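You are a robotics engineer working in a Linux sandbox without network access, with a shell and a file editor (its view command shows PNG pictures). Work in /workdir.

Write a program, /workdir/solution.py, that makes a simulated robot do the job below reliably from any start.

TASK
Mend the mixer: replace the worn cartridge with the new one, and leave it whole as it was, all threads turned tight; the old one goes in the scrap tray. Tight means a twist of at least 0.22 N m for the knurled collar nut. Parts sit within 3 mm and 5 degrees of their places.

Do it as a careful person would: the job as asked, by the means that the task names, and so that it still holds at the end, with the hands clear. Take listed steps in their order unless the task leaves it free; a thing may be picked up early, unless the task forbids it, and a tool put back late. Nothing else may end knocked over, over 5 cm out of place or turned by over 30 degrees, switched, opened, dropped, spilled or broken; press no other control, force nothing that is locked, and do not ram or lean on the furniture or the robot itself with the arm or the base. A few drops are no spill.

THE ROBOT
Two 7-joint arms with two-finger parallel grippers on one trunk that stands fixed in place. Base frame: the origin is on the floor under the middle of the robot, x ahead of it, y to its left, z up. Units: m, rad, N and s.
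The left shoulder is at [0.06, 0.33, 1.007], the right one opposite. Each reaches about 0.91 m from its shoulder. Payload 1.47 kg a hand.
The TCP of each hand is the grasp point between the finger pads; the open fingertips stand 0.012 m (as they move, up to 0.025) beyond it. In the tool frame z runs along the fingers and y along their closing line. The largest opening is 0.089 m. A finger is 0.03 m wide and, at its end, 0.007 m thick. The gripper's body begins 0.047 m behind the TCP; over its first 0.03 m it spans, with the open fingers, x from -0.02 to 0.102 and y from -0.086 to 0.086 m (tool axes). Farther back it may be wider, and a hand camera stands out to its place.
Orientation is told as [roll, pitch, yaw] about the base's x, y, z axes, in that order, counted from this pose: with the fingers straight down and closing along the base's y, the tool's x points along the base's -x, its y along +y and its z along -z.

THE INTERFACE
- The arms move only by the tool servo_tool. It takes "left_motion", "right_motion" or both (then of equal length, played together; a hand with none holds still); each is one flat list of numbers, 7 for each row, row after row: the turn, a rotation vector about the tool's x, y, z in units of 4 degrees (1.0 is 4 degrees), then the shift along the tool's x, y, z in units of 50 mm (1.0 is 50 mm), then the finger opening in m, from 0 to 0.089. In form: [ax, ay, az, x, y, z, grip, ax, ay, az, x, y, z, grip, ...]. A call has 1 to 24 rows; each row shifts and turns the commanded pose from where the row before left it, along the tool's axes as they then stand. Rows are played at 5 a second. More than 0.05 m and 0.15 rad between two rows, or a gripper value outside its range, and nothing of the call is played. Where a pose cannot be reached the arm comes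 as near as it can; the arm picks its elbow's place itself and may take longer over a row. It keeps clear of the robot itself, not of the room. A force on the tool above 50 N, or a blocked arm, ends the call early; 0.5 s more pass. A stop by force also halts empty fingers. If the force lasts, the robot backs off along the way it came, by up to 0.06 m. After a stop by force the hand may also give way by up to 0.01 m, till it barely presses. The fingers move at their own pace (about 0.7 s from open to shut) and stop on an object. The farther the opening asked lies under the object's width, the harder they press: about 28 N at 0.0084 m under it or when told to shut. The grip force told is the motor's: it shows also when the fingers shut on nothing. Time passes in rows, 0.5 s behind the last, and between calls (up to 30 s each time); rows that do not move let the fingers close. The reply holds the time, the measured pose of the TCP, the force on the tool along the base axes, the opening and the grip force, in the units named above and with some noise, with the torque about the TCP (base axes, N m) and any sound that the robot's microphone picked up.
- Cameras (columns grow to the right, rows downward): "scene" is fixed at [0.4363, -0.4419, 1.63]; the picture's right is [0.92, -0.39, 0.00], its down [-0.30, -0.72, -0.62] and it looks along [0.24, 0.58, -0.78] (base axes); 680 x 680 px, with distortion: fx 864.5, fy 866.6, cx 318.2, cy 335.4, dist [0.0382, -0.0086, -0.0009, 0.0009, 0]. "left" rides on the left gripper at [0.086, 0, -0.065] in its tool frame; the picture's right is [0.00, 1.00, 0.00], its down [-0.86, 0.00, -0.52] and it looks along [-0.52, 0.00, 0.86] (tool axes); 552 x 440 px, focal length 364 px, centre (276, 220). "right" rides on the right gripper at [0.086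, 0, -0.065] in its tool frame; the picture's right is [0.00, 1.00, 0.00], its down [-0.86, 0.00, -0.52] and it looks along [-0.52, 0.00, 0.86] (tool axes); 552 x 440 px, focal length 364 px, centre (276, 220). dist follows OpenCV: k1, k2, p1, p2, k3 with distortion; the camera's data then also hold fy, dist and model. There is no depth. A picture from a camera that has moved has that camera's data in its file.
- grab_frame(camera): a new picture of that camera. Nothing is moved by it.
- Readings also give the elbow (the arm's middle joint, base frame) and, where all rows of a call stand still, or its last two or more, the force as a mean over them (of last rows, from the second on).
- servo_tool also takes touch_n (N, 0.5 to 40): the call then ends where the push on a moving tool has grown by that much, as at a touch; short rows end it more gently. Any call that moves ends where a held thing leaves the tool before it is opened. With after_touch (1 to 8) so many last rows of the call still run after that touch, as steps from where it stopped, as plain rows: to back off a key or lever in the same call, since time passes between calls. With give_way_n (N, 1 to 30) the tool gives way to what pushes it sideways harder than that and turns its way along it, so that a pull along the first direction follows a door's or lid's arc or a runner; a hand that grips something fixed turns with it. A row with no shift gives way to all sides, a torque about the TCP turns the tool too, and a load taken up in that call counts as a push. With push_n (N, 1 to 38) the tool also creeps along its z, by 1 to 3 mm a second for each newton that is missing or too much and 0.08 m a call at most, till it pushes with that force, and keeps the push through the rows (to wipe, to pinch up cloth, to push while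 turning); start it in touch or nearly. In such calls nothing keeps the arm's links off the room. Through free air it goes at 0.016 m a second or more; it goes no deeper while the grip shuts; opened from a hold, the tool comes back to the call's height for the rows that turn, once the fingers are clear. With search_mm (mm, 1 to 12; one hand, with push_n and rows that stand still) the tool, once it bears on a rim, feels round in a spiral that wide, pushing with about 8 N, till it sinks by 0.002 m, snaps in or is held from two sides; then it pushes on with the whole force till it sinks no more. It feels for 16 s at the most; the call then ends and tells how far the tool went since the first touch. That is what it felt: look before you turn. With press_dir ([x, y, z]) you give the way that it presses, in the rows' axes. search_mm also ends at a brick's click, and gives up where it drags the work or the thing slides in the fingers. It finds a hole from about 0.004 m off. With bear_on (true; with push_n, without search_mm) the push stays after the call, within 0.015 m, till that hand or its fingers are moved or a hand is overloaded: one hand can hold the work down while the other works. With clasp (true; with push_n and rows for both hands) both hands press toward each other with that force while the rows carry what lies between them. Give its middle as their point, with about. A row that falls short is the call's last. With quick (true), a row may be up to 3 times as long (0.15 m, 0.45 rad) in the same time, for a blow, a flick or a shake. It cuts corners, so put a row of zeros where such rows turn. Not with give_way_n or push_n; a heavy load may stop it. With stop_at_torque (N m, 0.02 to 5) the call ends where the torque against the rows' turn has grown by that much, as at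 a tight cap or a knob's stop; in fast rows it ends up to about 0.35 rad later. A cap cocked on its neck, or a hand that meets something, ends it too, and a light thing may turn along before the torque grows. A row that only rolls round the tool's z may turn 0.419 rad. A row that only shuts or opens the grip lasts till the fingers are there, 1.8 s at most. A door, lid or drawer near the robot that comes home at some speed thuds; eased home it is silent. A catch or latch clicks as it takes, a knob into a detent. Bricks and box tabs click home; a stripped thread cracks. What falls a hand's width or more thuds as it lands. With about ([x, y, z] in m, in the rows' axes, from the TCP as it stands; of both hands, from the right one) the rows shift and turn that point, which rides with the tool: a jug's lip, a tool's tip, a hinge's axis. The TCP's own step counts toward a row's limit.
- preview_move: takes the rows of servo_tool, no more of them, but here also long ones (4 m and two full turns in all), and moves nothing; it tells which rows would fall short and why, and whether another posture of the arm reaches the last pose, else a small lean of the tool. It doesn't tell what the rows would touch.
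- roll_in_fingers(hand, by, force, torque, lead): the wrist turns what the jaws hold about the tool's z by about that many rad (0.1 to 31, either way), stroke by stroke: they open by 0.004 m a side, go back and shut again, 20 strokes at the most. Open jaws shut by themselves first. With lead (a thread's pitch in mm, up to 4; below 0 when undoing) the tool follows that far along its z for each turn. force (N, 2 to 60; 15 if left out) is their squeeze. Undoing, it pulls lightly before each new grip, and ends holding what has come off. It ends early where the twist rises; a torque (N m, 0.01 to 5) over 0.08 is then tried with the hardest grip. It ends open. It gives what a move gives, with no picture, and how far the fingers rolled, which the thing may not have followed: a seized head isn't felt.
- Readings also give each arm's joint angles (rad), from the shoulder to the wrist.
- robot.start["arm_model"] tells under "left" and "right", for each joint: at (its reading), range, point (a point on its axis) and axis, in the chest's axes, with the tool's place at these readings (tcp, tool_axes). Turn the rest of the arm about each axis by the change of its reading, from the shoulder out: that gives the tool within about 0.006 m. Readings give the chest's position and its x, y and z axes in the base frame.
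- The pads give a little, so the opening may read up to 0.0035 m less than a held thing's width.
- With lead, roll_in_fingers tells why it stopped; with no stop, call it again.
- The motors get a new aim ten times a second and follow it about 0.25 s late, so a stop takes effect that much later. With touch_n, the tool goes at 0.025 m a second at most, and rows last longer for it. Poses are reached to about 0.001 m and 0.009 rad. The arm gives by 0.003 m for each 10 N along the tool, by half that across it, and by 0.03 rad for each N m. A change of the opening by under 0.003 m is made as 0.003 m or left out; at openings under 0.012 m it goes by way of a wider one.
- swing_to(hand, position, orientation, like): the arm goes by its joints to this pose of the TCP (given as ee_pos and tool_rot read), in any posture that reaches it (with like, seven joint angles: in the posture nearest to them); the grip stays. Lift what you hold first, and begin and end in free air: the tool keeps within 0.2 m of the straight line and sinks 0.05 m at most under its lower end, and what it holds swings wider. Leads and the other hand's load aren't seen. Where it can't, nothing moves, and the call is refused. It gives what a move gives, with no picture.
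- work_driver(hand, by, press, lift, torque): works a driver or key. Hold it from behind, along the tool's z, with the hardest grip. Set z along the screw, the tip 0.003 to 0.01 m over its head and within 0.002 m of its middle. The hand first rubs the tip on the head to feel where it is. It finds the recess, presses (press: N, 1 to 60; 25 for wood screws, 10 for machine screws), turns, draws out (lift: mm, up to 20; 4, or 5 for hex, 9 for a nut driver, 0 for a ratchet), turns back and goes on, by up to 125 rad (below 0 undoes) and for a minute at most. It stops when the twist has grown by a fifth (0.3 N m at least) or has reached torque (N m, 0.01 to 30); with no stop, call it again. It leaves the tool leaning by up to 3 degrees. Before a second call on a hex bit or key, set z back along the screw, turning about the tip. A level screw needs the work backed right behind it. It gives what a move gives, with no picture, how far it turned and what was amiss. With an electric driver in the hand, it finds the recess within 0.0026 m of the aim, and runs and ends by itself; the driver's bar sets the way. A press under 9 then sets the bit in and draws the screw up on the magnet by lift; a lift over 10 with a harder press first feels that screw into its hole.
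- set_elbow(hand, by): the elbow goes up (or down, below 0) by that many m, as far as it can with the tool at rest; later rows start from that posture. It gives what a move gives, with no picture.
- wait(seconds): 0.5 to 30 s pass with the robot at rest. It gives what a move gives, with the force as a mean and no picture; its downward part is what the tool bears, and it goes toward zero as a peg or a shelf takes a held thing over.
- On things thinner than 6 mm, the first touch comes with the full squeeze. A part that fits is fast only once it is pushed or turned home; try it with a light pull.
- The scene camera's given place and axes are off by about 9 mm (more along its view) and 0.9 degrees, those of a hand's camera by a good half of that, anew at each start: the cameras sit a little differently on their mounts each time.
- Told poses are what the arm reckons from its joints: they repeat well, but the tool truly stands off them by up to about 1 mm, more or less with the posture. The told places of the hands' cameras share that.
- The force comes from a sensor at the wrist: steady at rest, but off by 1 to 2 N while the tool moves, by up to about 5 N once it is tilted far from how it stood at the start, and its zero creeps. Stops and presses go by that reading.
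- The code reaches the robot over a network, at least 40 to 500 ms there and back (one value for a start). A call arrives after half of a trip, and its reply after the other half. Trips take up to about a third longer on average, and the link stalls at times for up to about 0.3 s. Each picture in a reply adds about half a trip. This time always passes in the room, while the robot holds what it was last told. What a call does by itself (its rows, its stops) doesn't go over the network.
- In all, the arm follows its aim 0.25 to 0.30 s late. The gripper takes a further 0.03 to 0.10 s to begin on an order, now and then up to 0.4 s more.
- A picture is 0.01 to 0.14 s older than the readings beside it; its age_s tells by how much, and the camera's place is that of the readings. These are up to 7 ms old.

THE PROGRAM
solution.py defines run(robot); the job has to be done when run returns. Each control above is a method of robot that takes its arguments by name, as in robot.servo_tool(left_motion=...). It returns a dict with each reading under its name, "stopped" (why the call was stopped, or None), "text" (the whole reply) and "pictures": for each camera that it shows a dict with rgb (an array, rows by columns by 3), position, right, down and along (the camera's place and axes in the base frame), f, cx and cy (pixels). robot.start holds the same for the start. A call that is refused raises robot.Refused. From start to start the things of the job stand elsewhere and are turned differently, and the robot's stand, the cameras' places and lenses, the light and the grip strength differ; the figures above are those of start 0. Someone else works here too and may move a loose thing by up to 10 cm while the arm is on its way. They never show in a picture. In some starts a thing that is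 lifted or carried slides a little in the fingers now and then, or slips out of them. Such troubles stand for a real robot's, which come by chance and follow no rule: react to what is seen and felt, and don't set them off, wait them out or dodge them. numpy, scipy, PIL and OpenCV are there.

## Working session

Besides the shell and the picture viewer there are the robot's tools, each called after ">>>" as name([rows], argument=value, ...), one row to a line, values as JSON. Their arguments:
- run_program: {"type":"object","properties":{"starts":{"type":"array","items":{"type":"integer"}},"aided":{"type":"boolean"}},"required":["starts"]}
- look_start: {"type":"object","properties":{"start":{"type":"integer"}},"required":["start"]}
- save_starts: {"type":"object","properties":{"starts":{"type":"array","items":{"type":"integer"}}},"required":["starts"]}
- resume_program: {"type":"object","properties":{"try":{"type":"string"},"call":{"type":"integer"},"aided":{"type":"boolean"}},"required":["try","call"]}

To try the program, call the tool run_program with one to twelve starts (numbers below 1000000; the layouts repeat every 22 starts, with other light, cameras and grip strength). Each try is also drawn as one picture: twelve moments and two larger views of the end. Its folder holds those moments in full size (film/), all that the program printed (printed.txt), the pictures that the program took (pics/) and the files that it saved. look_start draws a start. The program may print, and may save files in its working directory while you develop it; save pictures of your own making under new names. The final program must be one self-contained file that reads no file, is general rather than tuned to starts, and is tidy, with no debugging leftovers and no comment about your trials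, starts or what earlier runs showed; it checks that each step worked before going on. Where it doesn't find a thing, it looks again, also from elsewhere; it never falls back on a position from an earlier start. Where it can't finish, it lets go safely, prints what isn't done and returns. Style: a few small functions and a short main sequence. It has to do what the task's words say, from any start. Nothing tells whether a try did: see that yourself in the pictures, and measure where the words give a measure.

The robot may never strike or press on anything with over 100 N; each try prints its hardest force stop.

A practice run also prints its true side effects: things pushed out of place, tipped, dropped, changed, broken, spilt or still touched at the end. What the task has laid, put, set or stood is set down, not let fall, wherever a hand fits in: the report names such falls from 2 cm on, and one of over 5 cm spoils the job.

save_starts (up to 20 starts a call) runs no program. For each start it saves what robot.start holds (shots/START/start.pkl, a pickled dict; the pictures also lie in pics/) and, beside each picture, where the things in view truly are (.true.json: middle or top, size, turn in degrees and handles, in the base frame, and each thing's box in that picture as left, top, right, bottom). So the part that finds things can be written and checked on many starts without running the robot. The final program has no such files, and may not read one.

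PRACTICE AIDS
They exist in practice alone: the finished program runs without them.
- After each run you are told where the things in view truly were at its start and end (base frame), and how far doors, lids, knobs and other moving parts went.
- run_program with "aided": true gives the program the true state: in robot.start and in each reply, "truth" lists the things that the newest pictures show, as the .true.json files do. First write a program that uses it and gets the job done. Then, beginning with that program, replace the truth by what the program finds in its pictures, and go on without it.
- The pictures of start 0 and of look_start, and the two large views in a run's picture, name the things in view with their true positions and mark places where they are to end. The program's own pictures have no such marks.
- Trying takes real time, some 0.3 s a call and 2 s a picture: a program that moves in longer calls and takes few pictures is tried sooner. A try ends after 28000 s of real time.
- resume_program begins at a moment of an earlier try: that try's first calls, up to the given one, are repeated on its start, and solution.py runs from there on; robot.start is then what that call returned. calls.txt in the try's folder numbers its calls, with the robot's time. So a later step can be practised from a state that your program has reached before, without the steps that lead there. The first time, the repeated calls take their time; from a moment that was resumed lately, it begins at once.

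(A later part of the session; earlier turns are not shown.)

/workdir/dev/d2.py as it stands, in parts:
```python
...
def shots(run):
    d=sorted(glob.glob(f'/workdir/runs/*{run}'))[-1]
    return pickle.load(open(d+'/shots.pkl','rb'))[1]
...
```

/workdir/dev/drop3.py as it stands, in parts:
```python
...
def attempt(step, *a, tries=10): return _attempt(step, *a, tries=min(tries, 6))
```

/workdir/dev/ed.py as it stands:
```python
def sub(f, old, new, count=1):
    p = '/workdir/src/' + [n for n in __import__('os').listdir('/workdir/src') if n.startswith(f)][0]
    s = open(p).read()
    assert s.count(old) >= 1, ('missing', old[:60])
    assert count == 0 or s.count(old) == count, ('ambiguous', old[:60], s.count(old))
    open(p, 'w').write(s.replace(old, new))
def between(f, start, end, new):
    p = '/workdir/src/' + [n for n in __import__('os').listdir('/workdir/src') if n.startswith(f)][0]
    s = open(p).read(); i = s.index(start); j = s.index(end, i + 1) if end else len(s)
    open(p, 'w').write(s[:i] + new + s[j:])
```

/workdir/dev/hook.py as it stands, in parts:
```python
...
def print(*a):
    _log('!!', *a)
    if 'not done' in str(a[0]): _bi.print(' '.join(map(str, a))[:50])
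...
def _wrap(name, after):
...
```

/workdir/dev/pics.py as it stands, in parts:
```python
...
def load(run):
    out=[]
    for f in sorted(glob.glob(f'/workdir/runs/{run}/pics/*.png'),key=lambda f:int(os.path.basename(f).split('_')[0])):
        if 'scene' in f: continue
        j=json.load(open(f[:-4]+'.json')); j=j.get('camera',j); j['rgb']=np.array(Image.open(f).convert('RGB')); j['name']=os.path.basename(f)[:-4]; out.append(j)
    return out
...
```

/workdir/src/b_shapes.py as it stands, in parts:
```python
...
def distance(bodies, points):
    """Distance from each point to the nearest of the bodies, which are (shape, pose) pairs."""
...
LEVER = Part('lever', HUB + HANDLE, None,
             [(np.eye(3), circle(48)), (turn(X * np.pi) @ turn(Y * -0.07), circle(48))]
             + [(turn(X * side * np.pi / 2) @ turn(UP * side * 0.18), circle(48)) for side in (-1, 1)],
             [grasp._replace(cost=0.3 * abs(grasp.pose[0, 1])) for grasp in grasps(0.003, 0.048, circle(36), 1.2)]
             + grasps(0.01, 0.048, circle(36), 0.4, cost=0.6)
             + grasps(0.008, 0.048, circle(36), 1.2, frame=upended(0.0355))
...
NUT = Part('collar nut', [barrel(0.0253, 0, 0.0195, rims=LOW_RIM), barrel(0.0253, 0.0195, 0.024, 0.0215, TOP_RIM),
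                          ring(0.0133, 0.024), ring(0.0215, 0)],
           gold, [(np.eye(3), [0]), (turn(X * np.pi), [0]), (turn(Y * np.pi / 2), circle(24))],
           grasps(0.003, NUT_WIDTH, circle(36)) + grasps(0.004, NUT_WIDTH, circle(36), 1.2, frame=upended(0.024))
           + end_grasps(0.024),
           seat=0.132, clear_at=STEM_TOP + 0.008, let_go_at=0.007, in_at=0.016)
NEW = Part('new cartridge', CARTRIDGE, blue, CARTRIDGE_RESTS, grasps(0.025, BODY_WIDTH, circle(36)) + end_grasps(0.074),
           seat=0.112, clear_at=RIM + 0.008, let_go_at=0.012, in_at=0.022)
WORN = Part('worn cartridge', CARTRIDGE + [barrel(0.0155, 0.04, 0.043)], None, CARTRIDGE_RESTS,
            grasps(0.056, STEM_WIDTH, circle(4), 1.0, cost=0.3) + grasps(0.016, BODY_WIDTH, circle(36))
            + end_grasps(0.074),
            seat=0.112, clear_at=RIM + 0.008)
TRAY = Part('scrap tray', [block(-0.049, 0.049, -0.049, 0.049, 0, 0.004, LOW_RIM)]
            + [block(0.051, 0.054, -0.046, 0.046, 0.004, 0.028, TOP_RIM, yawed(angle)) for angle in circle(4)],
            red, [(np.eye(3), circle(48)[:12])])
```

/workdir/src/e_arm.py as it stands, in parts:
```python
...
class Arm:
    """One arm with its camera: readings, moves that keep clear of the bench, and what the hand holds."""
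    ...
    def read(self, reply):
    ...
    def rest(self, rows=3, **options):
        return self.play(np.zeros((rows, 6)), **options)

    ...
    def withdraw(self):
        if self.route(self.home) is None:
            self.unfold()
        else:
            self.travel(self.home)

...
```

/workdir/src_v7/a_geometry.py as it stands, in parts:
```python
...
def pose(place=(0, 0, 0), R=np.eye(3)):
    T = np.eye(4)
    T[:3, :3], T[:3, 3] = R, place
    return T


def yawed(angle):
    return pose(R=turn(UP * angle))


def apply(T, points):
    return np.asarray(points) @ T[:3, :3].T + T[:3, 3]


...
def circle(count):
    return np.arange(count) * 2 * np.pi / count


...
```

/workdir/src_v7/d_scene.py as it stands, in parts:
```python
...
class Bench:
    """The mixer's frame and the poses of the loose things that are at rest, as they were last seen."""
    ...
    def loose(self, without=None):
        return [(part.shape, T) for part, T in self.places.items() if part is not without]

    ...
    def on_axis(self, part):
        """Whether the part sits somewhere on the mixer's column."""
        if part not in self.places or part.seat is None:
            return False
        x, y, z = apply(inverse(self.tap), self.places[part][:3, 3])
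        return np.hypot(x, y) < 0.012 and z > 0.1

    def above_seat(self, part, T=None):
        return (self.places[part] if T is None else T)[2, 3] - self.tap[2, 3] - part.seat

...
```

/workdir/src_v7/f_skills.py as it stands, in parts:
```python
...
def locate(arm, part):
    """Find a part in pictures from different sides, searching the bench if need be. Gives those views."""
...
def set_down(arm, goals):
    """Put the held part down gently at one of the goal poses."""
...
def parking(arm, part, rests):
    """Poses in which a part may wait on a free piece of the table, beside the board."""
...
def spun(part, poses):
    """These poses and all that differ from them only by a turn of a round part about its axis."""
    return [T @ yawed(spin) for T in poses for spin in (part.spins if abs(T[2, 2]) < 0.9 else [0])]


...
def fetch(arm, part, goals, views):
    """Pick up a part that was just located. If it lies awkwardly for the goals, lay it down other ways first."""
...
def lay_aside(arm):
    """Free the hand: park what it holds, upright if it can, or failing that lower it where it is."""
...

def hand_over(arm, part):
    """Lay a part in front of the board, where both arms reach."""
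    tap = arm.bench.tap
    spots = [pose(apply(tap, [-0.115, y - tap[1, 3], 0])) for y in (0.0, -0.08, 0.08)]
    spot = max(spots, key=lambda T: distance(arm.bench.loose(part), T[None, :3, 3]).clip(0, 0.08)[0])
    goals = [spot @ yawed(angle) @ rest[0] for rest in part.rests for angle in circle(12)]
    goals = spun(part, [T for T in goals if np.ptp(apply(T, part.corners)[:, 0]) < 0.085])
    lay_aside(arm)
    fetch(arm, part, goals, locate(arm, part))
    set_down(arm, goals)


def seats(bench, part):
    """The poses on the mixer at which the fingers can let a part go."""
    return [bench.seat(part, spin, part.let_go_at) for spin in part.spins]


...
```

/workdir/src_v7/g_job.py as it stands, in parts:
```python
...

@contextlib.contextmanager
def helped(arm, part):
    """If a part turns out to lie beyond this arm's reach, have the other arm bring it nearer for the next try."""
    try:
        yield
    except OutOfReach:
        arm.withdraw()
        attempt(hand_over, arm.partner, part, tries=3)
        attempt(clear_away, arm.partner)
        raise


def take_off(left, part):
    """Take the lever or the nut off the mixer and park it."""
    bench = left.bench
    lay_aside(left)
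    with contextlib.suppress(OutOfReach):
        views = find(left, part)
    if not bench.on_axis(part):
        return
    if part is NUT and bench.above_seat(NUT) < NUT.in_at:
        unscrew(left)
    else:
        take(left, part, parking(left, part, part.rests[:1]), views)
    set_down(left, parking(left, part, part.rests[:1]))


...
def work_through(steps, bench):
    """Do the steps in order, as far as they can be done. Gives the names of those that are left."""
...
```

```bash
cd /workdir && cat src/c_*.py; cat dev/drop3.py; cat dev/hook.py; cat dev/ed.py
```

```text
# ---------------------------------------------------------------- seeing

FAINT, LIKELY, SEEN, SURE = 0.11, 0.15, 0.22, 0.33  # grades of how well pictures bear out a pose


def own_edges(shape, T, eye):
    """The edge points and directions of a shape at T, in its own frame, less those that it hides itself."""
    eye = apply(inverse(T), eye)
    edges = np.concatenate([solid.edges(eye, T[:3, :3]) for solid in shape])
    for solid in shape:
        edges = edges[~solid.hides(edges[:, :3], eye)]
    return edges


class View:
    """One picture of a hand camera, with its edges and the fingers that hide part of it."""

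    def __init__(self, picture, mount, blockers):
        self.picture, self.blockers = picture, blockers
        self.rgb = np.ascontiguousarray(picture['rgb'])
        self.size = np.array(self.rgb.shape[1::-1])
        self.K = np.array([[picture['f'], 0, picture['cx'] - 0.5],
                           [0, picture.get('fy', picture['f']), picture['cy'] - 0.5], [0, 0, 1.0]])
        if 'dist' in picture:
            self.rgb = cv2.undistort(self.rgb, self.K, np.array(picture['dist'], float))
        self.smooth = cv2.GaussianBlur(self.rgb.astype(np.float32) / 255, (0, 0), 0.8)
        lab = cv2.cvtColor(self.smooth, cv2.COLOR_RGB2Lab)
        gx, gy = (cv2.Scharr(lab, cv2.CV_32F, dx, 1 - dx) / 32 for dx in (1, 0))
        self.tensor = np.dstack([(gx * gx).sum(2), (gx * gy).sum(2), (gy * gy).sum(2)])
        self.grain = 8 * np.percentile(self.tensor[..., 0] + self.tensor[..., 2], 30) + 0.1
        self.remount(mount)

    def remount(self, mount):
        """Correct the told camera pose by a turn and a shift in the camera's own axes."""
        told = Rotation.from_matrix([self.picture[k] for k in ('right', 'down', 'along')]).as_matrix()
        self.axes = turn(mount[:3]) @ told
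        self.eye = np.array(self.picture['position']) + mount[3:] @ told

    def project(self, points):
        p = (points - self.eye) @ (self.K @ self.axes).T
        return p[..., :2] / np.maximum(p[..., 2:], 1e-3)

    def rays(self, pixels):
        pixels = np.asarray(pixels, float)
        return unit(np.concatenate([pixels, np.ones_like(pixels[..., :1])], -1) @ np.linalg.inv(self.K).T @ self.axes)

    def on_level(self, pixels, z):
        """Where the rays through these pixels meet the height z."""
        rays = self.rays(pixels)
        return self.eye + rays * (z - self.eye[2]) / np.minimum(rays[..., 2:], -0.05)

    def outline(self, shape, T, others=(), blocked=True):
        """The shape's edge points in sight: their places, pixels and normals in the picture."""
        edges = own_edges(shape, T, self.eye)
        points, ways = apply(T, edges[:, :3]), edges[:, 3:] @ T[:3, :3].T
        pixels = self.project(points)
        shows = np.all((pixels > 3) & (pixels < self.size - 4), axis=1)
        for solids, frame in [*self.blockers, *others] if blocked else ():
            local, eye = apply(inverse(frame), points), apply(inverse(frame), self.eye)
            for solid in solids:
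                shows &= ~solid.hides(local, eye)
        step = self.project(points + 1e-4 * ways) - pixels
        return points[shows], pixels[shows], unit(step[shows, ::-1] * [1, -1])

    def edges_across(self, pixels, normals, reach):
        """Offsets and weights of the picture's edges that cross the normals, within reach pixels."""
        steps = np.arange(-reach - 1, reach + 2.0)
        at = (pixels[:, None] + normals[:, None] * steps[:, None]).astype(np.float32)
        xx, xy, yy = cv2.remap(self.tensor, at[..., 0], at[..., 1], cv2.INTER_LINEAR).transpose(2, 0, 1)
        nx, ny = normals.T[:, :, None]
        across = (nx * nx * xx + 2 * nx * ny * xy + ny * ny * yy).clip(1e-9)
        weights = ((across - 4 * (xx + yy - across)) / (xx + yy + self.grain)).clip(0)[:, 1:-1]
        before, here, after = (np.sqrt(across[:, i:len(steps) - 2 + i]) for i in range(3))
        is_peak = (here >= before) & (here > after)
        refined = 0.5 * (before - after) / np.minimum(before - 2 * here + after, -1e-9)
        return steps[1:-1] + np.where(is_peak, refined, 0), weights * is_peak

    def nearness(self):
        """For eight directions, how much nearer each pixel lies to an edge of that direction than is usual there."""
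        xx, xy, yy = self.tensor.transpose(2, 0, 1)
        angle, strength = 0.5 * np.arctan2(2 * xy, xx - yy), xx + yy
        rows, columns = np.indices(angle.shape, dtype=np.float32)
        is_edge = strength > self.grain
        for side in (-1, 1):
            beside = cv2.remap(strength, columns + side * np.cos(angle), rows + side * np.sin(angle), cv2.INTER_LINEAR)
            is_edge &= strength >= beside
        maps = []
        for direction in circle(8):
            others = ~(is_edge & (np.abs(wrap(2 * angle - direction)) < 0.65))
            near = np.exp(-0.5 * (cv2.distanceTransform(others.astype(np.uint8), cv2.DIST_L2, 3) / 2.5) ** 2)
            maps.append(np.pad(near - 0.8 * cv2.GaussianBlur(near, (0, 0), 9), 100))
        return np.array(maps)

    def highlights(self):
        """For each pixel, how much the brightest white speck or streak near it stands out."""
        return cv2.dilate(cv2.morphologyEx(self.smooth.min(2), cv2.MORPH_TOPHAT, np.ones((15, 15))), np.ones((9, 9)))

    def shine(self, part, T):
        """From 0 to 1, how well the picture has the highlights that a part at T would show."""
        if part is not LEVER:
            return 1.0
        columns, rows = self.project(apply(T, LEVER_CORE)).clip(0, self.size - 1).astype(int).T
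        return np.clip(np.sort(self.highlights[rows, columns])[-2] / 0.45, 0 if lies_on_side(T) else 0.85, 1)

    def coloured(self, colour):
        return colour(*self.smooth.transpose(2, 0, 1)) > 1

    def speckled(self):
        """Where the picture has fine edges in all directions, as on granite."""
        shade = np.log(self.smooth.mean(2) + 0.05)
        gx, gy = (cv2.Scharr(shade, cv2.CV_32F, dx, 1 - dx) / 32 for dx in (1, 0))
        xx, xy, yy = (cv2.GaussianBlur(product, (0, 0), 3) for product in (gx * gx, gx * gy, gy * gy))
        fine = (xx + yy) / 2 - np.hypot((xx - yy) / 2, xy)
        return cv2.blur((fine > 0.12 * np.percentile(fine, 99)).astype(np.float32), (17, 17)) > 0.8


def blobs(mask, most=4):
    """The middles of a mask's largest patches."""
    mask = cv2.morphologyEx(mask.astype(np.uint8), cv2.MORPH_OPEN, np.ones((3, 3)))
    _, _, stats, middles = cv2.connectedComponentsWithStats(cv2.dilate(mask, np.ones((7, 7))))
    areas = stats[1:, cv2.CC_STAT_AREA]
    return [middles[1 + i] for i in np.argsort(-areas)[:most] if areas[i] > 150]


def match(pieces, T, view, width):
    """Slide the outline of a shape's pieces over the picture by up to width pixels; give the best score and pose."""
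    outlines = [view.outline(piece, T, blocked=False) for piece in pieces]
    if min(len(points) for points, _, _ in outlines) < 30:
        return -1.0, T
    maps, scores = view.nearness, 0
    for _, pixels, normals in outlines:
        (weights, directions), (columns, rows) = balanced(normals), pixels.round().astype(int).T + 100
        scores += sum(weight * maps[d, r - width:r + width + 1:2, c - width:c + width + 1:2]
                      for weight, d, r, c in zip(weights.astype(np.float32), directions, rows, columns))
    shift = 2 * np.array(np.unravel_index(scores.argmax(), scores.shape)[::-1]) - width
    middle = outlines[0][0].mean(0)
    return scores.max(), pose(view.on_level(view.project(middle) + shift, middle[2]) - middle) @ T


def fit(shape, T, views, spread, reach=8, others=()):
    """Move a shape's pose onto the edges in the views. spread tells how far the pose may be off:
    (turns, shifts) about and along the axes of the base, or of the frame given as third item."""
    frame = spread[2] if len(spread) > 2 else np.eye(3)
    prior = np.diag(1 / np.r_[np.ones(3) * spread[0], np.ones(3) * spread[1]] ** 2)
    middle = np.concatenate([solid.corners for solid in shape]).mean(0)
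    moved = np.zeros(6)
    for reach in (reach, max(3, reach // 2), 3, 2):
        centre, found = apply(T, middle), []
        for view in views:
            points, pixels, normals = view.outline(shape, T, others)
            if len(points):
                ways = [np.cross(axis, points - centre) for axis in frame.T] + list(frame.T)
                slopes = [((view.project(points + 1e-5 * way) - pixels) * normals).sum(1) / 1e-5 for way in ways]
                found.append((np.array(slopes).T, *view.edges_across(pixels, normals, reach)))
        if not found:
            break
        slopes, offsets, weights = (np.concatenate(part) for part in zip(*found))
        step = np.zeros(6)
        for blur in np.geomspace(reach / 2, max(0.7, reach / 5), 8):
            near = weights * np.exp(-0.5 * ((offsets - (slopes @ step)[:, None]) / blur) ** 2)
            trusted = slopes.T / (near.sum(1) + 0.3) / (2 * blur) ** 2
            pull = trusted @ (near * offsets).sum(1) - prior @ moved
            step = np.linalg.solve(trusted * near.sum(1) @ slopes + prior, pull)
        T = pose(centre + frame @ step[3:], turn(frame @ step[:3])) @ pose(-centre) @ T
        moved += step
    return T


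def balanced(normals):
    """Weights that add up to one and keep long straight edges from outvoting the rest."""
    directions = np.round(bearing(normals) / (np.pi / 8)).astype(int) % 8
    weights = 1 / (np.bincount(directions, minlength=8)[directions] + len(normals) / 32)
    return weights / weights.sum(), directions


def agreement(shape, T, view, others=(), in_sight=0.6):
    """The share of the shape's visible edge points that lie on an edge of the picture, beyond chance.
    It counts less if under the share in_sight of the edges show at all."""
    _, pixels, normals = view.outline(shape, T, others)
    if len(pixels) < 25:
        return 0.0
    offsets, weights = view.edges_across(pixels, normals, 10)
    votes = balanced(normals)[0]
    hits = [(weights * np.exp(-0.5 * ((offsets - at) / 1.2) ** 2)).max(1) @ votes for at in (0, -8, -5, 5, 8)]
    whole = len(own_edges(shape, T, view.eye))
    return (hits[0] - np.mean(hits[1:])) * min(1, len(pixels) / (in_sight * whole))


def ray_gaps(a, b, pixels_a, pixels_b):
    """By how many pixels the rays through matched points of two views miss each other."""
    rays_a, rays_b, base = a.rays(pixels_a), b.rays(pixels_b), unit(b.eye - a.eye)
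    across_a, across_b = np.cross(base, rays_a), np.cross(base, rays_b)
    return a.K[0, 0] * (across_a * rays_b).sum(1) / np.sqrt((across_a ** 2 + across_b ** 2).sum(1))


def shared_points(views, known):
    """For pairs of views, the pixels at which both show the same points. Pairs of known views are left out."""
    sift = cv2.SIFT_create(1200, contrastThreshold=0.02)
    everything = [*known, *views]
    features = [sift.detectAndCompute(cv2.cvtColor(view.rgb, cv2.COLOR_RGB2GRAY), None) for view in everything]
    for i, j in itertools.combinations(range(len(everything)), 2):
        (keys_a, marks_a), (keys_b, marks_b) = features[i], features[j]
        if j < len(known) or min(len(keys_a), len(keys_b)) < 8:
            continue
        good = [m for m, n in cv2.BFMatcher().knnMatch(marks_a, marks_b, k=2) if m.distance < 0.75 * n.distance]
        if len(good) >= 8:
            a = np.array([keys_a[m.queryIdx].pt for m in good]) - 0.25
            b = np.array([keys_b[m.trainIdx].pt for m in good]) - 0.25
            keep = (np.abs(ray_gaps(everything[i], everything[j], a, b)) < 30) & (np.linalg.norm(a - b, axis=1) > 2)
            yield everything[i], everything[j], a[keep], b[keep]


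def calibrate(views, known=()):
    """Find how a camera really sits on its mount, from what its views share with each other and with known views."""
    pairs = list(shared_points(views, known))

    def misfit(mount):
        for view in views:
            view.remount(mount)
        return np.concatenate([mount * 30] + [ray_gaps(*pair) for pair in pairs])

    mount = np.zeros(6)
    for scale in (4, 1.5, 0.5):
        mount = least_squares(misfit, mount, loss='cauchy', f_scale=scale, x_scale=0.01).x
    misfit(mount)
    return mount


def meeting_point(views, pixels):
    """The point nearest to the rays through these pixels, and how far it lies from them."""
    across = [np.eye(3) - np.outer(view.rays(p), view.rays(p)) for view, p in zip(views, pixels)]
    point = np.linalg.lstsq(sum(across), sum(A @ view.eye for A, view in zip(across, views)), rcond=None)[0]
    return point, max(np.linalg.norm(A @ (point - view.eye)) for A, view in zip(across, views))


import random as _rd
_DROPPED = {}; _PLAN = {}
_order = Arm.order
def _order2(self, control, **a):
    key = self.side + '_motion'
    fr = [f.name for f in _tb.extract_stack()]
    if control == 'servo_tool' and self.hold and 'hover' in fr and 'travel' in fr:
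        if not _PLAN:
            rng = _rd.Random(int(self.bench.tap[0, 3] * 1e8))
            for tag in rng.sample(_KINDS, _COUNT): _PLAN[tag] = rng.uniform(0.03, 0.12)
        tag = (self.hold.part.name, 'insert' in fr)
        rows = np.array(a[key]).reshape(-1, 7)
        if tag in _PLAN and tag not in _DROPPED:
            T = self.T; d = []
            for r in rows:
                T = T @ pose(r[3:6] * 0.05, turn(r[:3] * np.radians(4)))
                d.append(np.linalg.norm((apply(T @ self.hold.pose, self.hold.part.middle) - self.bench.tap[:3, 3])[:2]) - _PLAN[tag])
            ks = [k for k in range(len(d)) if (d[k] < 0 if tag[1] else d[k] > 0.02)]
            if ks:
                _DROPPED[tag] = 1; k = max(ks[0] - 1, 0)
                rows = rows[:k + 3]; rows[k:, 6] = min(self.hold.width + 0.01, 0.089)
                _order(self, control, **{key: rows.ravel().tolist()})
                _log('DROP', tag, self.T[:3, 3].round(2))
                self.rest(3)
                return _order(self, control, **{key: [0] * 7})
    return _order(self, control, **a)
Arm.order = _order2
_KINDS = [('lever', False), ('lever', True), ('collar nut', False), ('collar nut', True)]
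_COUNT = 2
_wrap('next_stop', lambda r, a, p, g: 'direct' if r is g else f'stop {len(r)}')
_attempt = attempt
def attempt(step, *a, tries=10): return _attempt(step, *a, tries=min(tries, 6))

# ---- development logging
import pickle as _pk, time as _tm, functools as _ft, traceback as _tb, builtins as _bi
np.set_printoptions(precision=4, suppress=True, linewidth=220)
_F = open('log.txt', 'w'); _TR = {}; _S = []; _ST = {'t': 0, 'depth': 0, 'robot': None, 'bench': None}
_KEY = {'lever': 'tap lever', 'collar nut': 'knurled collar nut', 'new cartridge': 'new cartridge', 'worn cartridge': 'worn cartridge', 'scrap tray': 'scrap tray'}
def _log(*a): _bi.print(f"{_ST['t']:.0f}", *a, file=_F, flush=True)
def print(*a):
    _log('!!', *a)
    if 'not done' in str(a[0]): _bi.print(' '.join(map(str, a))[:50])
def _err(part, T):
    t = _TR.get(_KEY[part.name])
    if not t: return f'{apply(T, part.middle).round(3)} tilt {np.degrees(tilt(T)):.0f}'
    return f"{part.name[:6]} true {t['centre']} y{t['yaw']:.0f} t{t['tilt']} err {((apply(T, part.middle) - t['centre']) * 1000).round(1)} y{np.degrees(bearing(T[:3, 0])) - 90:.0f} t{np.degrees(tilt(T)):.0f}"
_read = Arm.read
def _read2(self, reply):
    _read(self, reply); _ST['t'] = reply['t']; _ST['bench'] = self.bench; self.reply = reply
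    for t in reply.get('truth') or []: _TR[t['name']] = t
    odd = [f'{k}: {v}'[:170] for k, v in reply.items() if any(w in k for w in ('sound', 'out of reach', 'heard')) and v != 'row 1']
    if reply.get('stopped') and not any(w in reply['stopped'] for w in ('force on the tool changed', 'torque grew', 'it sank')): odd.append(reply['stopped'][:150])
    if odd: _log('   ~', *odd, reply[self.side + '_joint angles'] if 'heard' not in reply else '')
Arm.read = _read2
def _look(self):
    self.rest(1)
    r = self.robot.grab_frame(camera=self.side); p = r['pictures'][self.side]
    for t in r.get('truth') or []: _TR[t['name']] = t
    b = self.bench
    _S.append(dict(p, tcp=self.T[:3, 3], R=self.T[:3, :3], gap=self.gap, side=self.side, truth=list(_TR.values()), t=_ST['t'], mount=self.mount, tag=_tb.extract_stack()[-2].name + ':' + _tb.extract_stack()[-3].name,
                   tap=b.tap, places={k.name: v for k, v in b.places.items()}, hold=self.hold and (self.hold.part.name, self.hold.pose, self.hold.width)))
    return View(p, self.mount, [(fingers(self.gap), self.T)])
Arm.look = _look
def _hand(a): return f"{a.side[0]} p{a.T[:3,3]} lean{np.degrees(np.arccos(-np.clip(a.T[2,2],-1,1))):.0f} roll{a.roll:.2f}/{posture(a.shoulder,a.T)[1]:.2f} g{a.gap:.4f}"
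def _wrap(name, after):
    if name not in globals(): return
    f = globals()[name]
    @_ft.wraps(f)
    def g(*a, **k):
        c0 = _tm.process_time(); r = f(*a, **k)
        _log(f'{name}[{len(_S) - 1}]', after(r, *a), f'cpu{_tm.process_time() - c0:.1f}' if _tm.process_time() - c0 > 2 else '')
        return r
    globals()[name] = g
_wrap('survey', lambda r, a: f"tap {a.bench.tap[:3,3]} {np.degrees(bearing(a.bench.tap[:3,0])):.1f} mount {(a.mount*1000).round(1)} {[p.name for p in a.bench.places]}")
_wrap('locate', lambda r, a, p, *_: _err(p, a.bench.places[p]) + f" sup {[round(float(agreement(p.shape, a.bench.places[p], v, a.bench.blockers(p))), 2) for v in r]}")
_wrap('inspect', lambda r, a: _err(a.hold.part, r) + f" in hand {(1000*apply(a.hold.pose, a.hold.part.middle)).round(1)} sup {agreement(a.hold.part.shape, r, View(_S[-1], a.mount, [(fingers(a.gap), a.T)]), a.bench.blockers()):.2f}")
_wrap('take', lambda r, a, p, *_: _hand(a))
_wrap('release', lambda r, a, *_: _hand(a))
_wrap('grip_nut', lambda r, a, *_: f"tap {a.bench.tap[:2,3]} " + str([_TR.get('knurled collar nut', {}).get(k) for k in ('centre', 'yaw', 'tilt')]))
_wrap('is_seated', lambda r, a, *_: f'{r} {a.torque[2]:.2f} ' + str(_TR.get('knurled collar nut', {}).get('yaw')))
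_wrap('twist_home', lambda r, a, *_: f'{r} {a.torque[2]:.2f} ' + str(_TR.get('knurled collar nut', {}).get('yaw')))
_wrap('tighten', lambda r, a: f"{r} " + str([_TR.get('knurled collar nut', {}).get(k) for k in ('centre', 'yaw', 'tilt')]))
_wrap('measure', lambda r, a, p, *_: f"{np.round(r, 4)} " + _err(p, a.bench.places[p]))
_wrap('press_home', lambda r, a: str([_TR.get('tap lever', {}).get(k) for k in ('centre', 'yaw', 'tilt')]))
_wrap('touch_top', lambda r, a, e, g: f'{e} {r*1000:.1f} tapz {a.bench.tap[2,3]:.4f} abs {(r+a.bench.tap[2,3]-0.74)*1000:.1f}')
_wrap('key_in', lambda r, a: str([_TR.get('new cartridge', {}).get(k) for k in ('centre', 'yaw', 'tilt')]))
_rest = Arm.rest
def _rest2(self, rows=3, **o):
    t = _ST['t']; r = _rest(self, rows, **o)
    if 'search_mm' in o: _log('   search', f"{_ST['t']-t:.0f}s", self.reply.get('the left tool went since the first touch'), (self.reply['stopped'] or '')[28:80])
    return r
Arm.rest = _rest2
_run = run
def run(robot):
    try: _run(robot)
    except Exception:
        _log(*[f"{f.name}:{f.lineno}" for f in _tb.extract_tb(__import__("sys").exc_info()[2]) if f.name != "g"], _tb.format_exc().splitlines()[-1]); _bi.print(_tb.format_exc().splitlines()[-1])
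    finally:
        _log('END cpu', round(_tm.process_time())); _pk.dump(({}, _S), open('shots.pkl', 'wb'))
_travel = Arm.travel
def _travel2(self, goal):
    q = self.joints; _travel(self, goal)
    if _VERBOSE > 1: _log('   q', self.side[0], self.joints.round(2), 'ease', round(float(posture(self.shoulder, self.T)[0]), 2))
Arm.travel = _travel2
_VERBOSE = 1
def sub(f, old, new, count=1):
    p = '/workdir/src/' + [n for n in __import__('os').listdir('/workdir/src') if n.startswith(f)][0]
    s = open(p).read()
    assert s.count(old) >= 1, ('missing', old[:60])
    assert count == 0 or s.count(old) == count, ('ambiguous', old[:60], s.count(old))
    open(p, 'w').write(s.replace(old, new))
def between(f, start, end, new):
    p = '/workdir/src/' + [n for n in __import__('os').listdir('/workdir/src') if n.startswith(f)][0]
    s = open(p).read(); i = s.index(start); j = s.index(end, i + 1) if end else len(s)
    open(p, 'w').write(s[:i] + new + s[j:])
```

```bash
cd /workdir && ls runs | tail -12; ls runs/059_start316; cut -c1-200 runs/059_start316/log.txt | tail -50; cat dev/resume.py; cat dev/res250066.py
```

```text
057_start305
057_start306
057_start307
058_start302
059_start310
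059_start311
059_start312
059_start313
059_start314
059_start315
059_start316
059_start317
calls.txt
film
film.png
log.txt
pics
printed.txt
shots.pkl
solution.py
75 survey[8] tap [0.6805 0.17   0.7385] -0.0 mount [-3.6  3.2  8.4 -1.6 -1.6  0.3] ['lever', 'collar nut', 'worn cartridge', 'new cartridge', 'scrap tray'] cpu12.1
93 touch_top[8] 0.194 0.9 tapz 0.7385 abs -0.6 
114    ~ heard: pop 
118 take[8] l p[0.6813 0.1693 0.9594] lean1 roll-0.27/-0.27 g0.0481 
119 inspect[9] lever true [0.645, 0.17, 0.956] y-90 t0 err [-0.3 -0.9 -1.3] y-89 t1 in hand [-36.5   0.    4.7] sup 0.40 
124    ~ heard: thud 
124 DROP ('lever', False) [0.67 0.28 0.9 ]
135 !! the lever slipped out of the fingers
151 locate[11] lever true [0.627, 0.352, 0.766] y90 t178 err [ 0.6 -0.9  0.7] y-90 t177 sup [0.6, 0.51] cpu9.4
188 grip_nut[11] tap [0.6803 0.1699] [[0.68, 0.17, 0.884], -90.0, 0] 
198 grip_nut[11] tap [0.6803 0.17  ] [[0.68, 0.17, 0.884], -90.0, 0] 
213 grip_nut[11] tap [0.6803 0.17  ] [[0.68, 0.17, 0.885], -163.0, 0] 
228 grip_nut[11] tap [0.6802 0.1701] [[0.68, 0.17, 0.886], 123.0, 0] 
244 grip_nut[11] tap [0.6802 0.1701] [[0.68, 0.17, 0.887], 50.0, 0] 
261 grip_nut[11] tap [0.6802 0.1702] [[0.68, 0.17, 0.889], -24.0, 0] 
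280 grip_nut[11] tap [0.6803 0.17  ] [[0.68, 0.17, 0.89], -97.0, 0] 
302 grip_nut[11] tap [0.6802 0.1701] [[0.68, 0.17, 0.891], -173.0, 0] 
320 inspect[12] collar true [0.68, 0.171, 0.946] y114 t0 err [ 0.7 -0.  -0.5] y-90 t1 in hand [ 0.5  0.6 13.9] sup 0.65 
324    ~ heard: thud 
324 DROP ('collar nut', False) [0.66 0.27 0.9 ]
335 !! the collar nut slipped out of the fingers
345 locate[14] collar true [0.668, 0.254, 0.802] y125 t0 err [ 0.4 -0.1 -0.1] y-90 t1 sup [0.59, 0.5] 
392 locate[19] scrap  true [0.755, -0.062, 0.766] y-90 t0 err [ 0.3 -2.3  2.9] y0 t0 sup [0.34, 0.46] 
392 next_stop[19] direct 
420 take[19] r p[0.6744 0.1706 0.9794] lean45 roll1.11/1.22 g0.0087 
420 inspect[19] worn c true [0.68, 0.17, 0.933] y-90 t0 err [ 0.7  0.7 -1.2] y-90 t0 in hand [-29.2   0.   38.1] sup 0.00 
426 inspect[19] worn c true [0.755, -0.066, 0.86] y-30 t1 err [ 0.4  0.3 -0.5] y-30 t1 in hand [-29.2   0.   38.1] sup -0.01 
432 inspect[20] worn c true [0.755, -0.065, 0.847] y-30 t0 err [ 0.   0.5 -0.6] y-30 t0 in hand [-29.2   0.   38.1] sup 0.11 
434 inspect[20] worn c true [0.754, -0.062, 0.839] y-30 t1 err [ 0.   0.7 -1.2] y-30 t0 in hand [-29.2   0.   38.1] sup -0.03 
443 inspect[20] worn c true [0.754, -0.062, 0.793] y-30 t0 err [ 0.7  1.1 -0.9] y-30 t0 in hand [-29.2   0.   38.1] sup -0.02 
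446 release[20] r p[ 0.7404 -0.084   0.8611] lean45 roll-1.47/-1.68 g0.0232 
457 locate[22] worn c true [0.754, -0.061, 0.793] y-30 t0 err [ 0.2 -0.3  0.3] y-33 t0 sup [0.43, 0.45] 
478 touch_top[22] 0.186 -12.4 tapz 0.7394 abs -13.0 
491 locate[24] new ca true [0.576, 0.38, 0.757] y-79 t90 err [ 0.2 -0.   0.3] y15 t90 sup [0.44, 0.34] 
520 locate[26] new ca true [0.576, 0.38, 0.757] y-79 t90 err [-0.4 -0.9  1.4] y15 t90 sup [0.31, 0.39] 
520 !! the new cartridge cannot be taken as it lies
534 !! the new cartridge cannot be taken as it lies
544 locate[28] new ca true [0.576, 0.38, 0.757] y-79 t90 err [ 0.2 -0.   0.3] y12 t90 sup [0.42, 0.39] 
573 locate[30] new ca true [0.576, 0.38, 0.757] y-79 t90 err [-0.2 -0.5  1.1] y11 t90 sup [0.35, 0.43] 
573 !! the new cartridge cannot be taken as it lies
586 !! the new cartridge cannot be taken as it lies
589 !! not done: fitting the new cartridge, tightening the collar nut, refitting the lever
589 END cpu 64

def _run(robot):
    s = _pk.load(open(f'/workdir/runs/{_RUN}/shots.pkl', 'rb'))[1][_SHOT] if 0 else _STATE
    robot.start.setdefault('arm_model', {k: {'point': [[0.06, 0.33 * g, 0.0]]} for k, g in (('left', 1), ('right', -1))})
    bench = Bench(free_above=1.007)
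    left, right = Arm(robot, 'left', bench), Arm(robot, 'right', bench)
    left.partner, right.partner = right, left
    names = {p.name: p for p in (LEVER, NUT, NEW, WORN, TRAY)}
    left.mount, bench.tap, bench.places = np.array(s['mount']), np.array(s['tap']), {names[k]: np.array(v) for k, v in s['places'].items()}
    left.grip, left.heard, bench.untouched = left.gap, 'pop', set()
    print(work_through([('j', fit_lever, left), ('k', clear_away, left)], bench))
_wrap('next_stop', lambda r, a, p, g: 'direct' if r is g else f'stop {len(r)}')
_STATE = {'mount': [-0.006403618222094467, 0.0015337655837597641, -0.007823141955293362, 0.0003513139138956081, 0.003683271594099764, 0.007595008106713843], 'tap': [[0.9999995618944194, -0.000934949766392183, -4.560595023627046e-05, 0.6798619693886181], [0.0009349530499964935, 0.9999995603370414, 7.203136708376971e-05, 0.0699297655389777], [4.553858447519558e-05, -7.207397494869721e-05, 0.9999999963657896, 0.7392000008540396], [0.0, 0.0, 0.0, 1.0]], 'places': {'scrap tray': [[0.00012247109618507835, -0.9999969755987129, 0.0024563782807033373, 0.7548370190824946], [0.9999966592154842, 0.00012881260865913404, 0.0025816593854398936, -0.164003763014531], [-0.0025819679899601006, 0.0024560538958179104, 0.9999936506001225, 0.7545704015877063], [0.0, 0.0, 0.0, 1.0]], 'worn cartridge': [[-0.06745551876973002, -0.40606014307886035, 0.9113533415697129, 0.7521427380193467], [0.14772727179124812, 0.8993008530033322, 0.4116243784770214, 0.019431422905875198], [-0.9867250914802065, 0.16239807877636636, -0.0006766484491965436, 0.7702289300402441], [0.0, 0.0, 0.0, 1.0]], 'new cartridge': [[0.9999995618944194, -0.000934949766392183, -4.560595023627046e-05, 0.6800143453430421], [0.0009349530499964935, 0.9999995603370414, 7.203136708376971e-05, 0.07049386738231798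], [4.553858447519558e-05, -7.207397494869721e-05, 0.9999999963657896, 0.851200000447008], [0.0, 0.0, 0.0, 1.0]], 'collar nut': [[0.9999995618944194, -0.000934949766392183, -4.560595023627046e-05, 0.6798559494031869], [0.0009349530499964935, 0.9999995603370414, 7.203136708376971e-05, 0.06993927367943276], [4.553858447519558e-05, -7.207397494869721e-05, 0.9999999963657896, 0.8712000003743239], [0.0, 0.0, 0.0, 1.0]], 'lever': [[0.9961763938347475, -0.06470937246017315, 0.05869658833533898, 0.6771190993847404], [0.06284816862622501, 0.9974766728109576, 0.03302112805933987, 0.12013459906049198], [-0.06068525411273529, -0.02920589518902516, 0.9977295804071764, 0.78988942140727], [0.0, 0.0, 0.0, 1.0]]}}

def _run(robot):
    import json, glob, os
    from PIL import Image
    mount, tap, _, _ = _pk.load(open('/tmp/prop.pkl', 'rb')) if os.path.exists('/tmp/prop.pkl') else (np.array([-0.0092, 0.0038, -0.0051, 0.0018, -0.003, 0.0078]), pose([0.6802, 0.0716, 0.7389]), 0, 0)
    robot.start.setdefault('arm_model', {s: {'point': [[0.06, 0.33 * k, 0.0]]} for s, k in (('left', 1), ('right', -1))})
    bench = Bench(free_above=1.007)
    left, right = Arm(robot, 'left', bench), Arm(robot, 'right', bench)
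    left.partner, right.partner = right, left
    left.mount, bench.tap = mount, raised(tap, 0.74 - tap[2, 3])
    left.mount[4:] -= (0.74 - tap[2, 3]) * CAMERA_ALONG[::2]
    left.grip, left.heard = left.gap, 'pop'
    bench.places = {NUT: bench.seat(NUT), WORN: bench.seat(WORN), NEW: pose([0.643, 0.214, 0.752])}
    bench.untouched.discard(LEVER)
    bench.lose(LEVER, np.array([0.644, 0.07, 0.95])); bench.dropped.add(LEVER)
    def views():
        bench.views = [left.look_at(apply(bench.tap, [0, -0.05, 0.05]), 0.3)]
        for far in (0.25, 0.35): bench.views.append(left.look_at(apply(bench.tap, [0, -0.05, 0.05]), far, unlike=bench.views[-1]))
    print(work_through([('a', take_off, left, LEVER), ('v', views), ('b', take_off, left, NUT), ('c', clear_away, left), ('d', calibrate_right, right), ('e', scrap_worn, right),
        ('f', clear_away, right), ('g', check_bore, left), ('h', fit_new, left), ('i', fit_nut, left), ('j', fit_lever, left), ('k', clear_away, left)], bench))
_wrap('next_stop', lambda r, a, p, g: 'direct' if r is g else f'stop {len(r)}')
```

```bash
cd /workdir && cp -r src src_v8 && python3 - <<'E'
exec(open('dev/ed.py').read())
between('g', '@contextlib.contextmanager', 'def take_off', '''@contextlib.contextmanager
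def helped(arm, part):
    """If the arm cannot get at a part, prepare the next try: clear away what lies close beside the part,
    or else have the other arm bring it nearer."""
    try:
        yield
    except OutOfReach:
        if not any(attempt(park, arm, other, tries=3) for other in arm.bench.crowding(part)):
            arm.withdraw()
            attempt(hand_over, arm.partner, part, tries=3)
            attempt(clear_away, arm.partner)
        raise


''')
sub('d', '''    def above_seat(self''', '''    def crowding(self, part):
        """The other parts of the mixer that lie loose close beside this one."""
        if part not in self.places:
            return []
        corners = apply(self.places[part], part.corners)
        return [other for other in (LEVER, NUT) if other is not part and other in self.places
                and not self.on_axis(other) and distance([(other.shape, self.places[other])], corners).min() < 0.05]

    def above_seat(self''')
between('f', 'def hand_over', 'def seats', '''def carry(arm, part, goals):
    """Find a loose part and lay it down at one of the goal poses."""
    lay_aside(arm)
    fetch(arm, part, goals, locate(arm, part))
    set_down(arm, goals)


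def park(arm, part):
    carry(arm, part, spun(part, parking(arm, part, part.rests)))


def hand_over(arm, part):
    """Lay a part in front of the board, where both arms reach."""
    tap = arm.bench.tap
    spots = [pose(apply(tap, [-0.115, y - tap[1, 3], 0])) for y in (0.0, -0.08, 0.08)]
    spot = max(spots, key=lambda T: distance(arm.bench.loose(part), T[None, :3, 3]).clip(0, 0.08)[0])
    goals = [spot @ yawed(angle) @ rest[0] for rest in part.rests for angle in circle(12)]
    carry(arm, part, spun(part, [T for T in goals if np.ptp(apply(T, part.corners)[:, 0]) < 0.085]))


''')
E
export OMP_NUM_THREADS=1 OPENBLAS_NUM_THREADS=1
python3 - <<'E'
import pickle, numpy as np
S = pickle.load(open('/workdir/runs/059_start316/shots.pkl','rb'))[1]
s = S[23]; print(s['t'], s['tag'], s['side'])
st = dict(mount=np.array(s['mount']).tolist(), tap=s['tap'].tolist(), places={k:v.tolist() for k,v in s['places'].items()})
open('/workdir/dev/res316.py','w').write('''
def _run(robot):
    s = _STATE
    robot.start.setdefault('arm_model', {k: {'point': [[0.06, 0.33 * g, 0.0]]} for k, g in (('left', 1), ('right', -1))})
    bench = Bench(free_above=1.007)
    left, right = Arm(robot, 'left', bench), Arm(robot, 'right', bench)
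    left.partner, right.partner = right, left
    names = {p.name: p for p in (LEVER, NUT, NEW, WORN, TRAY)}
    left.mount, bench.tap, bench.places = np.array(s['mount']), np.array(s['tap']), {names[k]: np.array(v) for k, v in s['places'].items()}
    left.grip, left.heard, bench.untouched = left.gap, 'pop', set()
    print(work_through([('h', fit_new, left), ('i', fit_nut, left), ('j', fit_lever, left), ('k', clear_away, left)], bench))
_wrap('next_stop', lambda r, a, p, g: 'direct' if r is g else f'stop {len(r)}')
_STATE = ''' + repr(st) + '\n')
E
awk '$0 ~ /4[78][0-9]\./' runs/059_start316/calls.txt | cut -c1-110 | head -14; dev/build dev/res316.py
```

```text
485.0 look_at:locate left
217 471.4 s servo_tool
218 472.6 s servo_tool
219 473.8 s servo_tool
220 477.5 s servo_tool
221 479.0 s servo_tool
222 482.1 s servo_tool
223 483.8 s servo_tool
224 485.0 s servo_tool
225 485.4 s grab_frame
1922 solution.py
```

>>> resume_program(try="059_start316", call=221, aided=true)

```text
start 316: the program ran to its end; ended at 1170 s after 376 calls; force stops 0; side effects: none; picture: runs/060_start316/film.png
truly, at the start (base frame, m): new cartridge middle [0.576, 0.379, 0.757], turned -79.0 degrees; knurled collar nut middle [0.68, 0.17, 0.884], turned -90.0 degrees; tap lever middle [0.644, 0.17, 0.921], turned -90.0 degrees; scrap tray inside top [0.755, -0.062, 0.756], turned -90.0 degrees
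truly, at the end (base frame, m): knurled collar nut middle [0.681, 0.17, 0.885], turned 108.0 degrees; tap lever middle [0.645, 0.17, 0.921], turned -91.0 degrees; worn cartridge middle [0.754, -0.061, 0.793], turned -30.0 degrees; scrap tray inside top [0.755, -0.062, 0.756], turned -90.0 degrees
```

```bash
cd /workdir && cut -c1-170 runs/060_start316/log.txt | grep -v grip_nut | grep -v inspect | head -50; cat runs/060_start316/printed.txt
```

```text
491 locate[1] new ca true [0.576, 0.38, 0.757] y-79 t90 err [ 0.3 -0.1  0.6] y13 t90 sup [0.43, 0.39] 
509 locate[3] lever true [0.627, 0.352, 0.766] y90 t178 err [-1.2 -1.2  4.4] y-86 t173 sup [0.52, 0.36] 
509 next_stop[3] direct 
532 take[4] l p[0.6646 0.3524 0.805 ] lean6 roll0.55/0.42 g0.0481 
551 release[7] l p[0.6533 0.5415 0.8135] lean5 roll0.63/0.48 g0.0621 
551 !! the new cartridge cannot be taken as it lies
562 locate[9] new ca true [0.576, 0.38, 0.757] y-79 t90 err [ 0.3 -0.3  0.9] y12 t90 sup [0.47, 0.4] 
562 next_stop[9] direct 
585 take[10] l p[0.5731 0.3783 0.7923] lean2 roll2.92/2.99 g0.0345 
608 release[13] l p[0.6698 0.2231 0.902 ] lean89 roll2.39/2.43 g0.0492 
650 key_in[13] [[0.68, 0.17, 0.889], -91.0, 0] 
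659 touch_top[13] 0.186 -0.2 tapz 0.7394 abs -0.8 
672 locate[15] collar true [0.668, 0.254, 0.802] y125 t0 err [0.4 0.1 0.2] y-90 t1 sup [0.56, 0.5] 
672 next_stop[15] direct 
697 take[16] l p[0.6679 0.2535 0.8351] lean1 roll-1.95/-2.04 g0.0504 
716 release[19] l p[0.6795 0.1695 0.9379] lean0 roll-1.86/-1.92 g0.0644 
885 twist_home[19] True 0.54 108.0 
912 twist_home[19] True 0.60 108.0 
912 is_seated[19] True 0.60 108.0 
924 touch_top[19] 0.158 -0.2 tapz 0.7394 abs -0.8 
938 locate[21] lever true [0.62, 0.53, 0.757] y104 t175 err [0.8 0.6 0.1] y-76 t175 sup [0.5, 0.51] 
938 next_stop[21] stop 34 cpu6.7
974 take[22] l p[0.6583 0.5377 0.7988] lean25 roll1.21/1.20 g0.0471 
993 release[25] l p[0.6203 0.6003 0.7783] lean70 roll2.18/2.35 g0.0616 
1006 locate[27] lever true [0.618, 0.531, 0.758] y30 t90 err [ 2.3  1.5 -0.3] y-62 t86 sup [0.33, 0.21] cpu2.5
1006 next_stop[27] direct 
1036 take[28] l p[0.644  0.5581 0.8031] lean31 roll0.98/0.99 g0.0476 
1058 release[31] l p[0.5869 0.5847 0.8124] lean30 roll1.32/1.63 g0.0621 
1072 locate[33] lever true [0.631, 0.525, 0.762] y18 t0 err [ 0.5  0.9 -0.5] y18 t0 sup [0.61, 0.46] cpu3.2
1072 next_stop[33] direct 
1099 take[34] l p[0.6209 0.5601 0.786 ] lean1 roll-1.45/-1.48 g0.0481 
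1125 release[37] l p[0.6804 0.1701 0.9759] lean1 roll-0.36/-0.24 g0.0623 
1136 locate[39] lever true [0.645, 0.17, 0.922] y-91 t0 err [ 0.4 -0.1 -2.3] y-90 t1 sup [0.33, 0.49] cpu2.1
1149 touch_top[39] 0.194 1.1 tapz 0.7394 abs 0.5 
1152    ~ heard: snap 
1154 press_home[39] [[0.645, 0.17, 0.921], -91.0, 0] 
1165 locate[41] lever true [0.645, 0.17, 0.921] y-91 t0 err [ 0.5 -0.2 -2.5] y-90 t2 sup [0.44, 0.29] cpu2.1
1170 !! []
1170 END cpu 40
```

```bash
cd /workdir && dev/build final && awk 'length > 120 {print FILENAME": "FNR}' solution.py; python3 - <<'E'
import ast, re, collections
src = open('/workdir/solution.py').read()
t = ast.parse(src)
names = collections.Counter(re.findall(r'[A-Za-z_][A-Za-z_0-9]*', src))
defs = set()
for n in ast.walk(t):
    if isinstance(n, (ast.FunctionDef, ast.ClassDef)): defs.add(n.name)
    if isinstance(n, ast.Name) and isinstance(n.ctx, ast.Store): defs.add(n.id)
    if isinstance(n, ast.Attribute) and isinstance(n.ctx, ast.Store): defs.add(n.attr)
print([d for d in defs if names[d] < 2])
print([ (n.name, n.end_lineno-n.lineno+1) for n in ast.walk(t) if isinstance(n, ast.FunctionDef) and n.end_lineno-n.lineno > 26])
E
grep -n -i -E "print\(|open\(|truth|debug|todo|trial|start [0-9]|earlier|pickle" solution.py; md5sum solution.py; cp solution.py dev/final_v2.py; python3 -m pyflakes solution.py 2>&1 | head
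```

```text
1836 solution.py
[]
[('take', 31)]
1796:            print(setback)
1836:    print('not done: ' + ', '.join(undone) if undone else 'the mixer is mended')
6a410577712c9b93386cfcb2208b8012  solution.py
python3.13: No module named pyflakes
```

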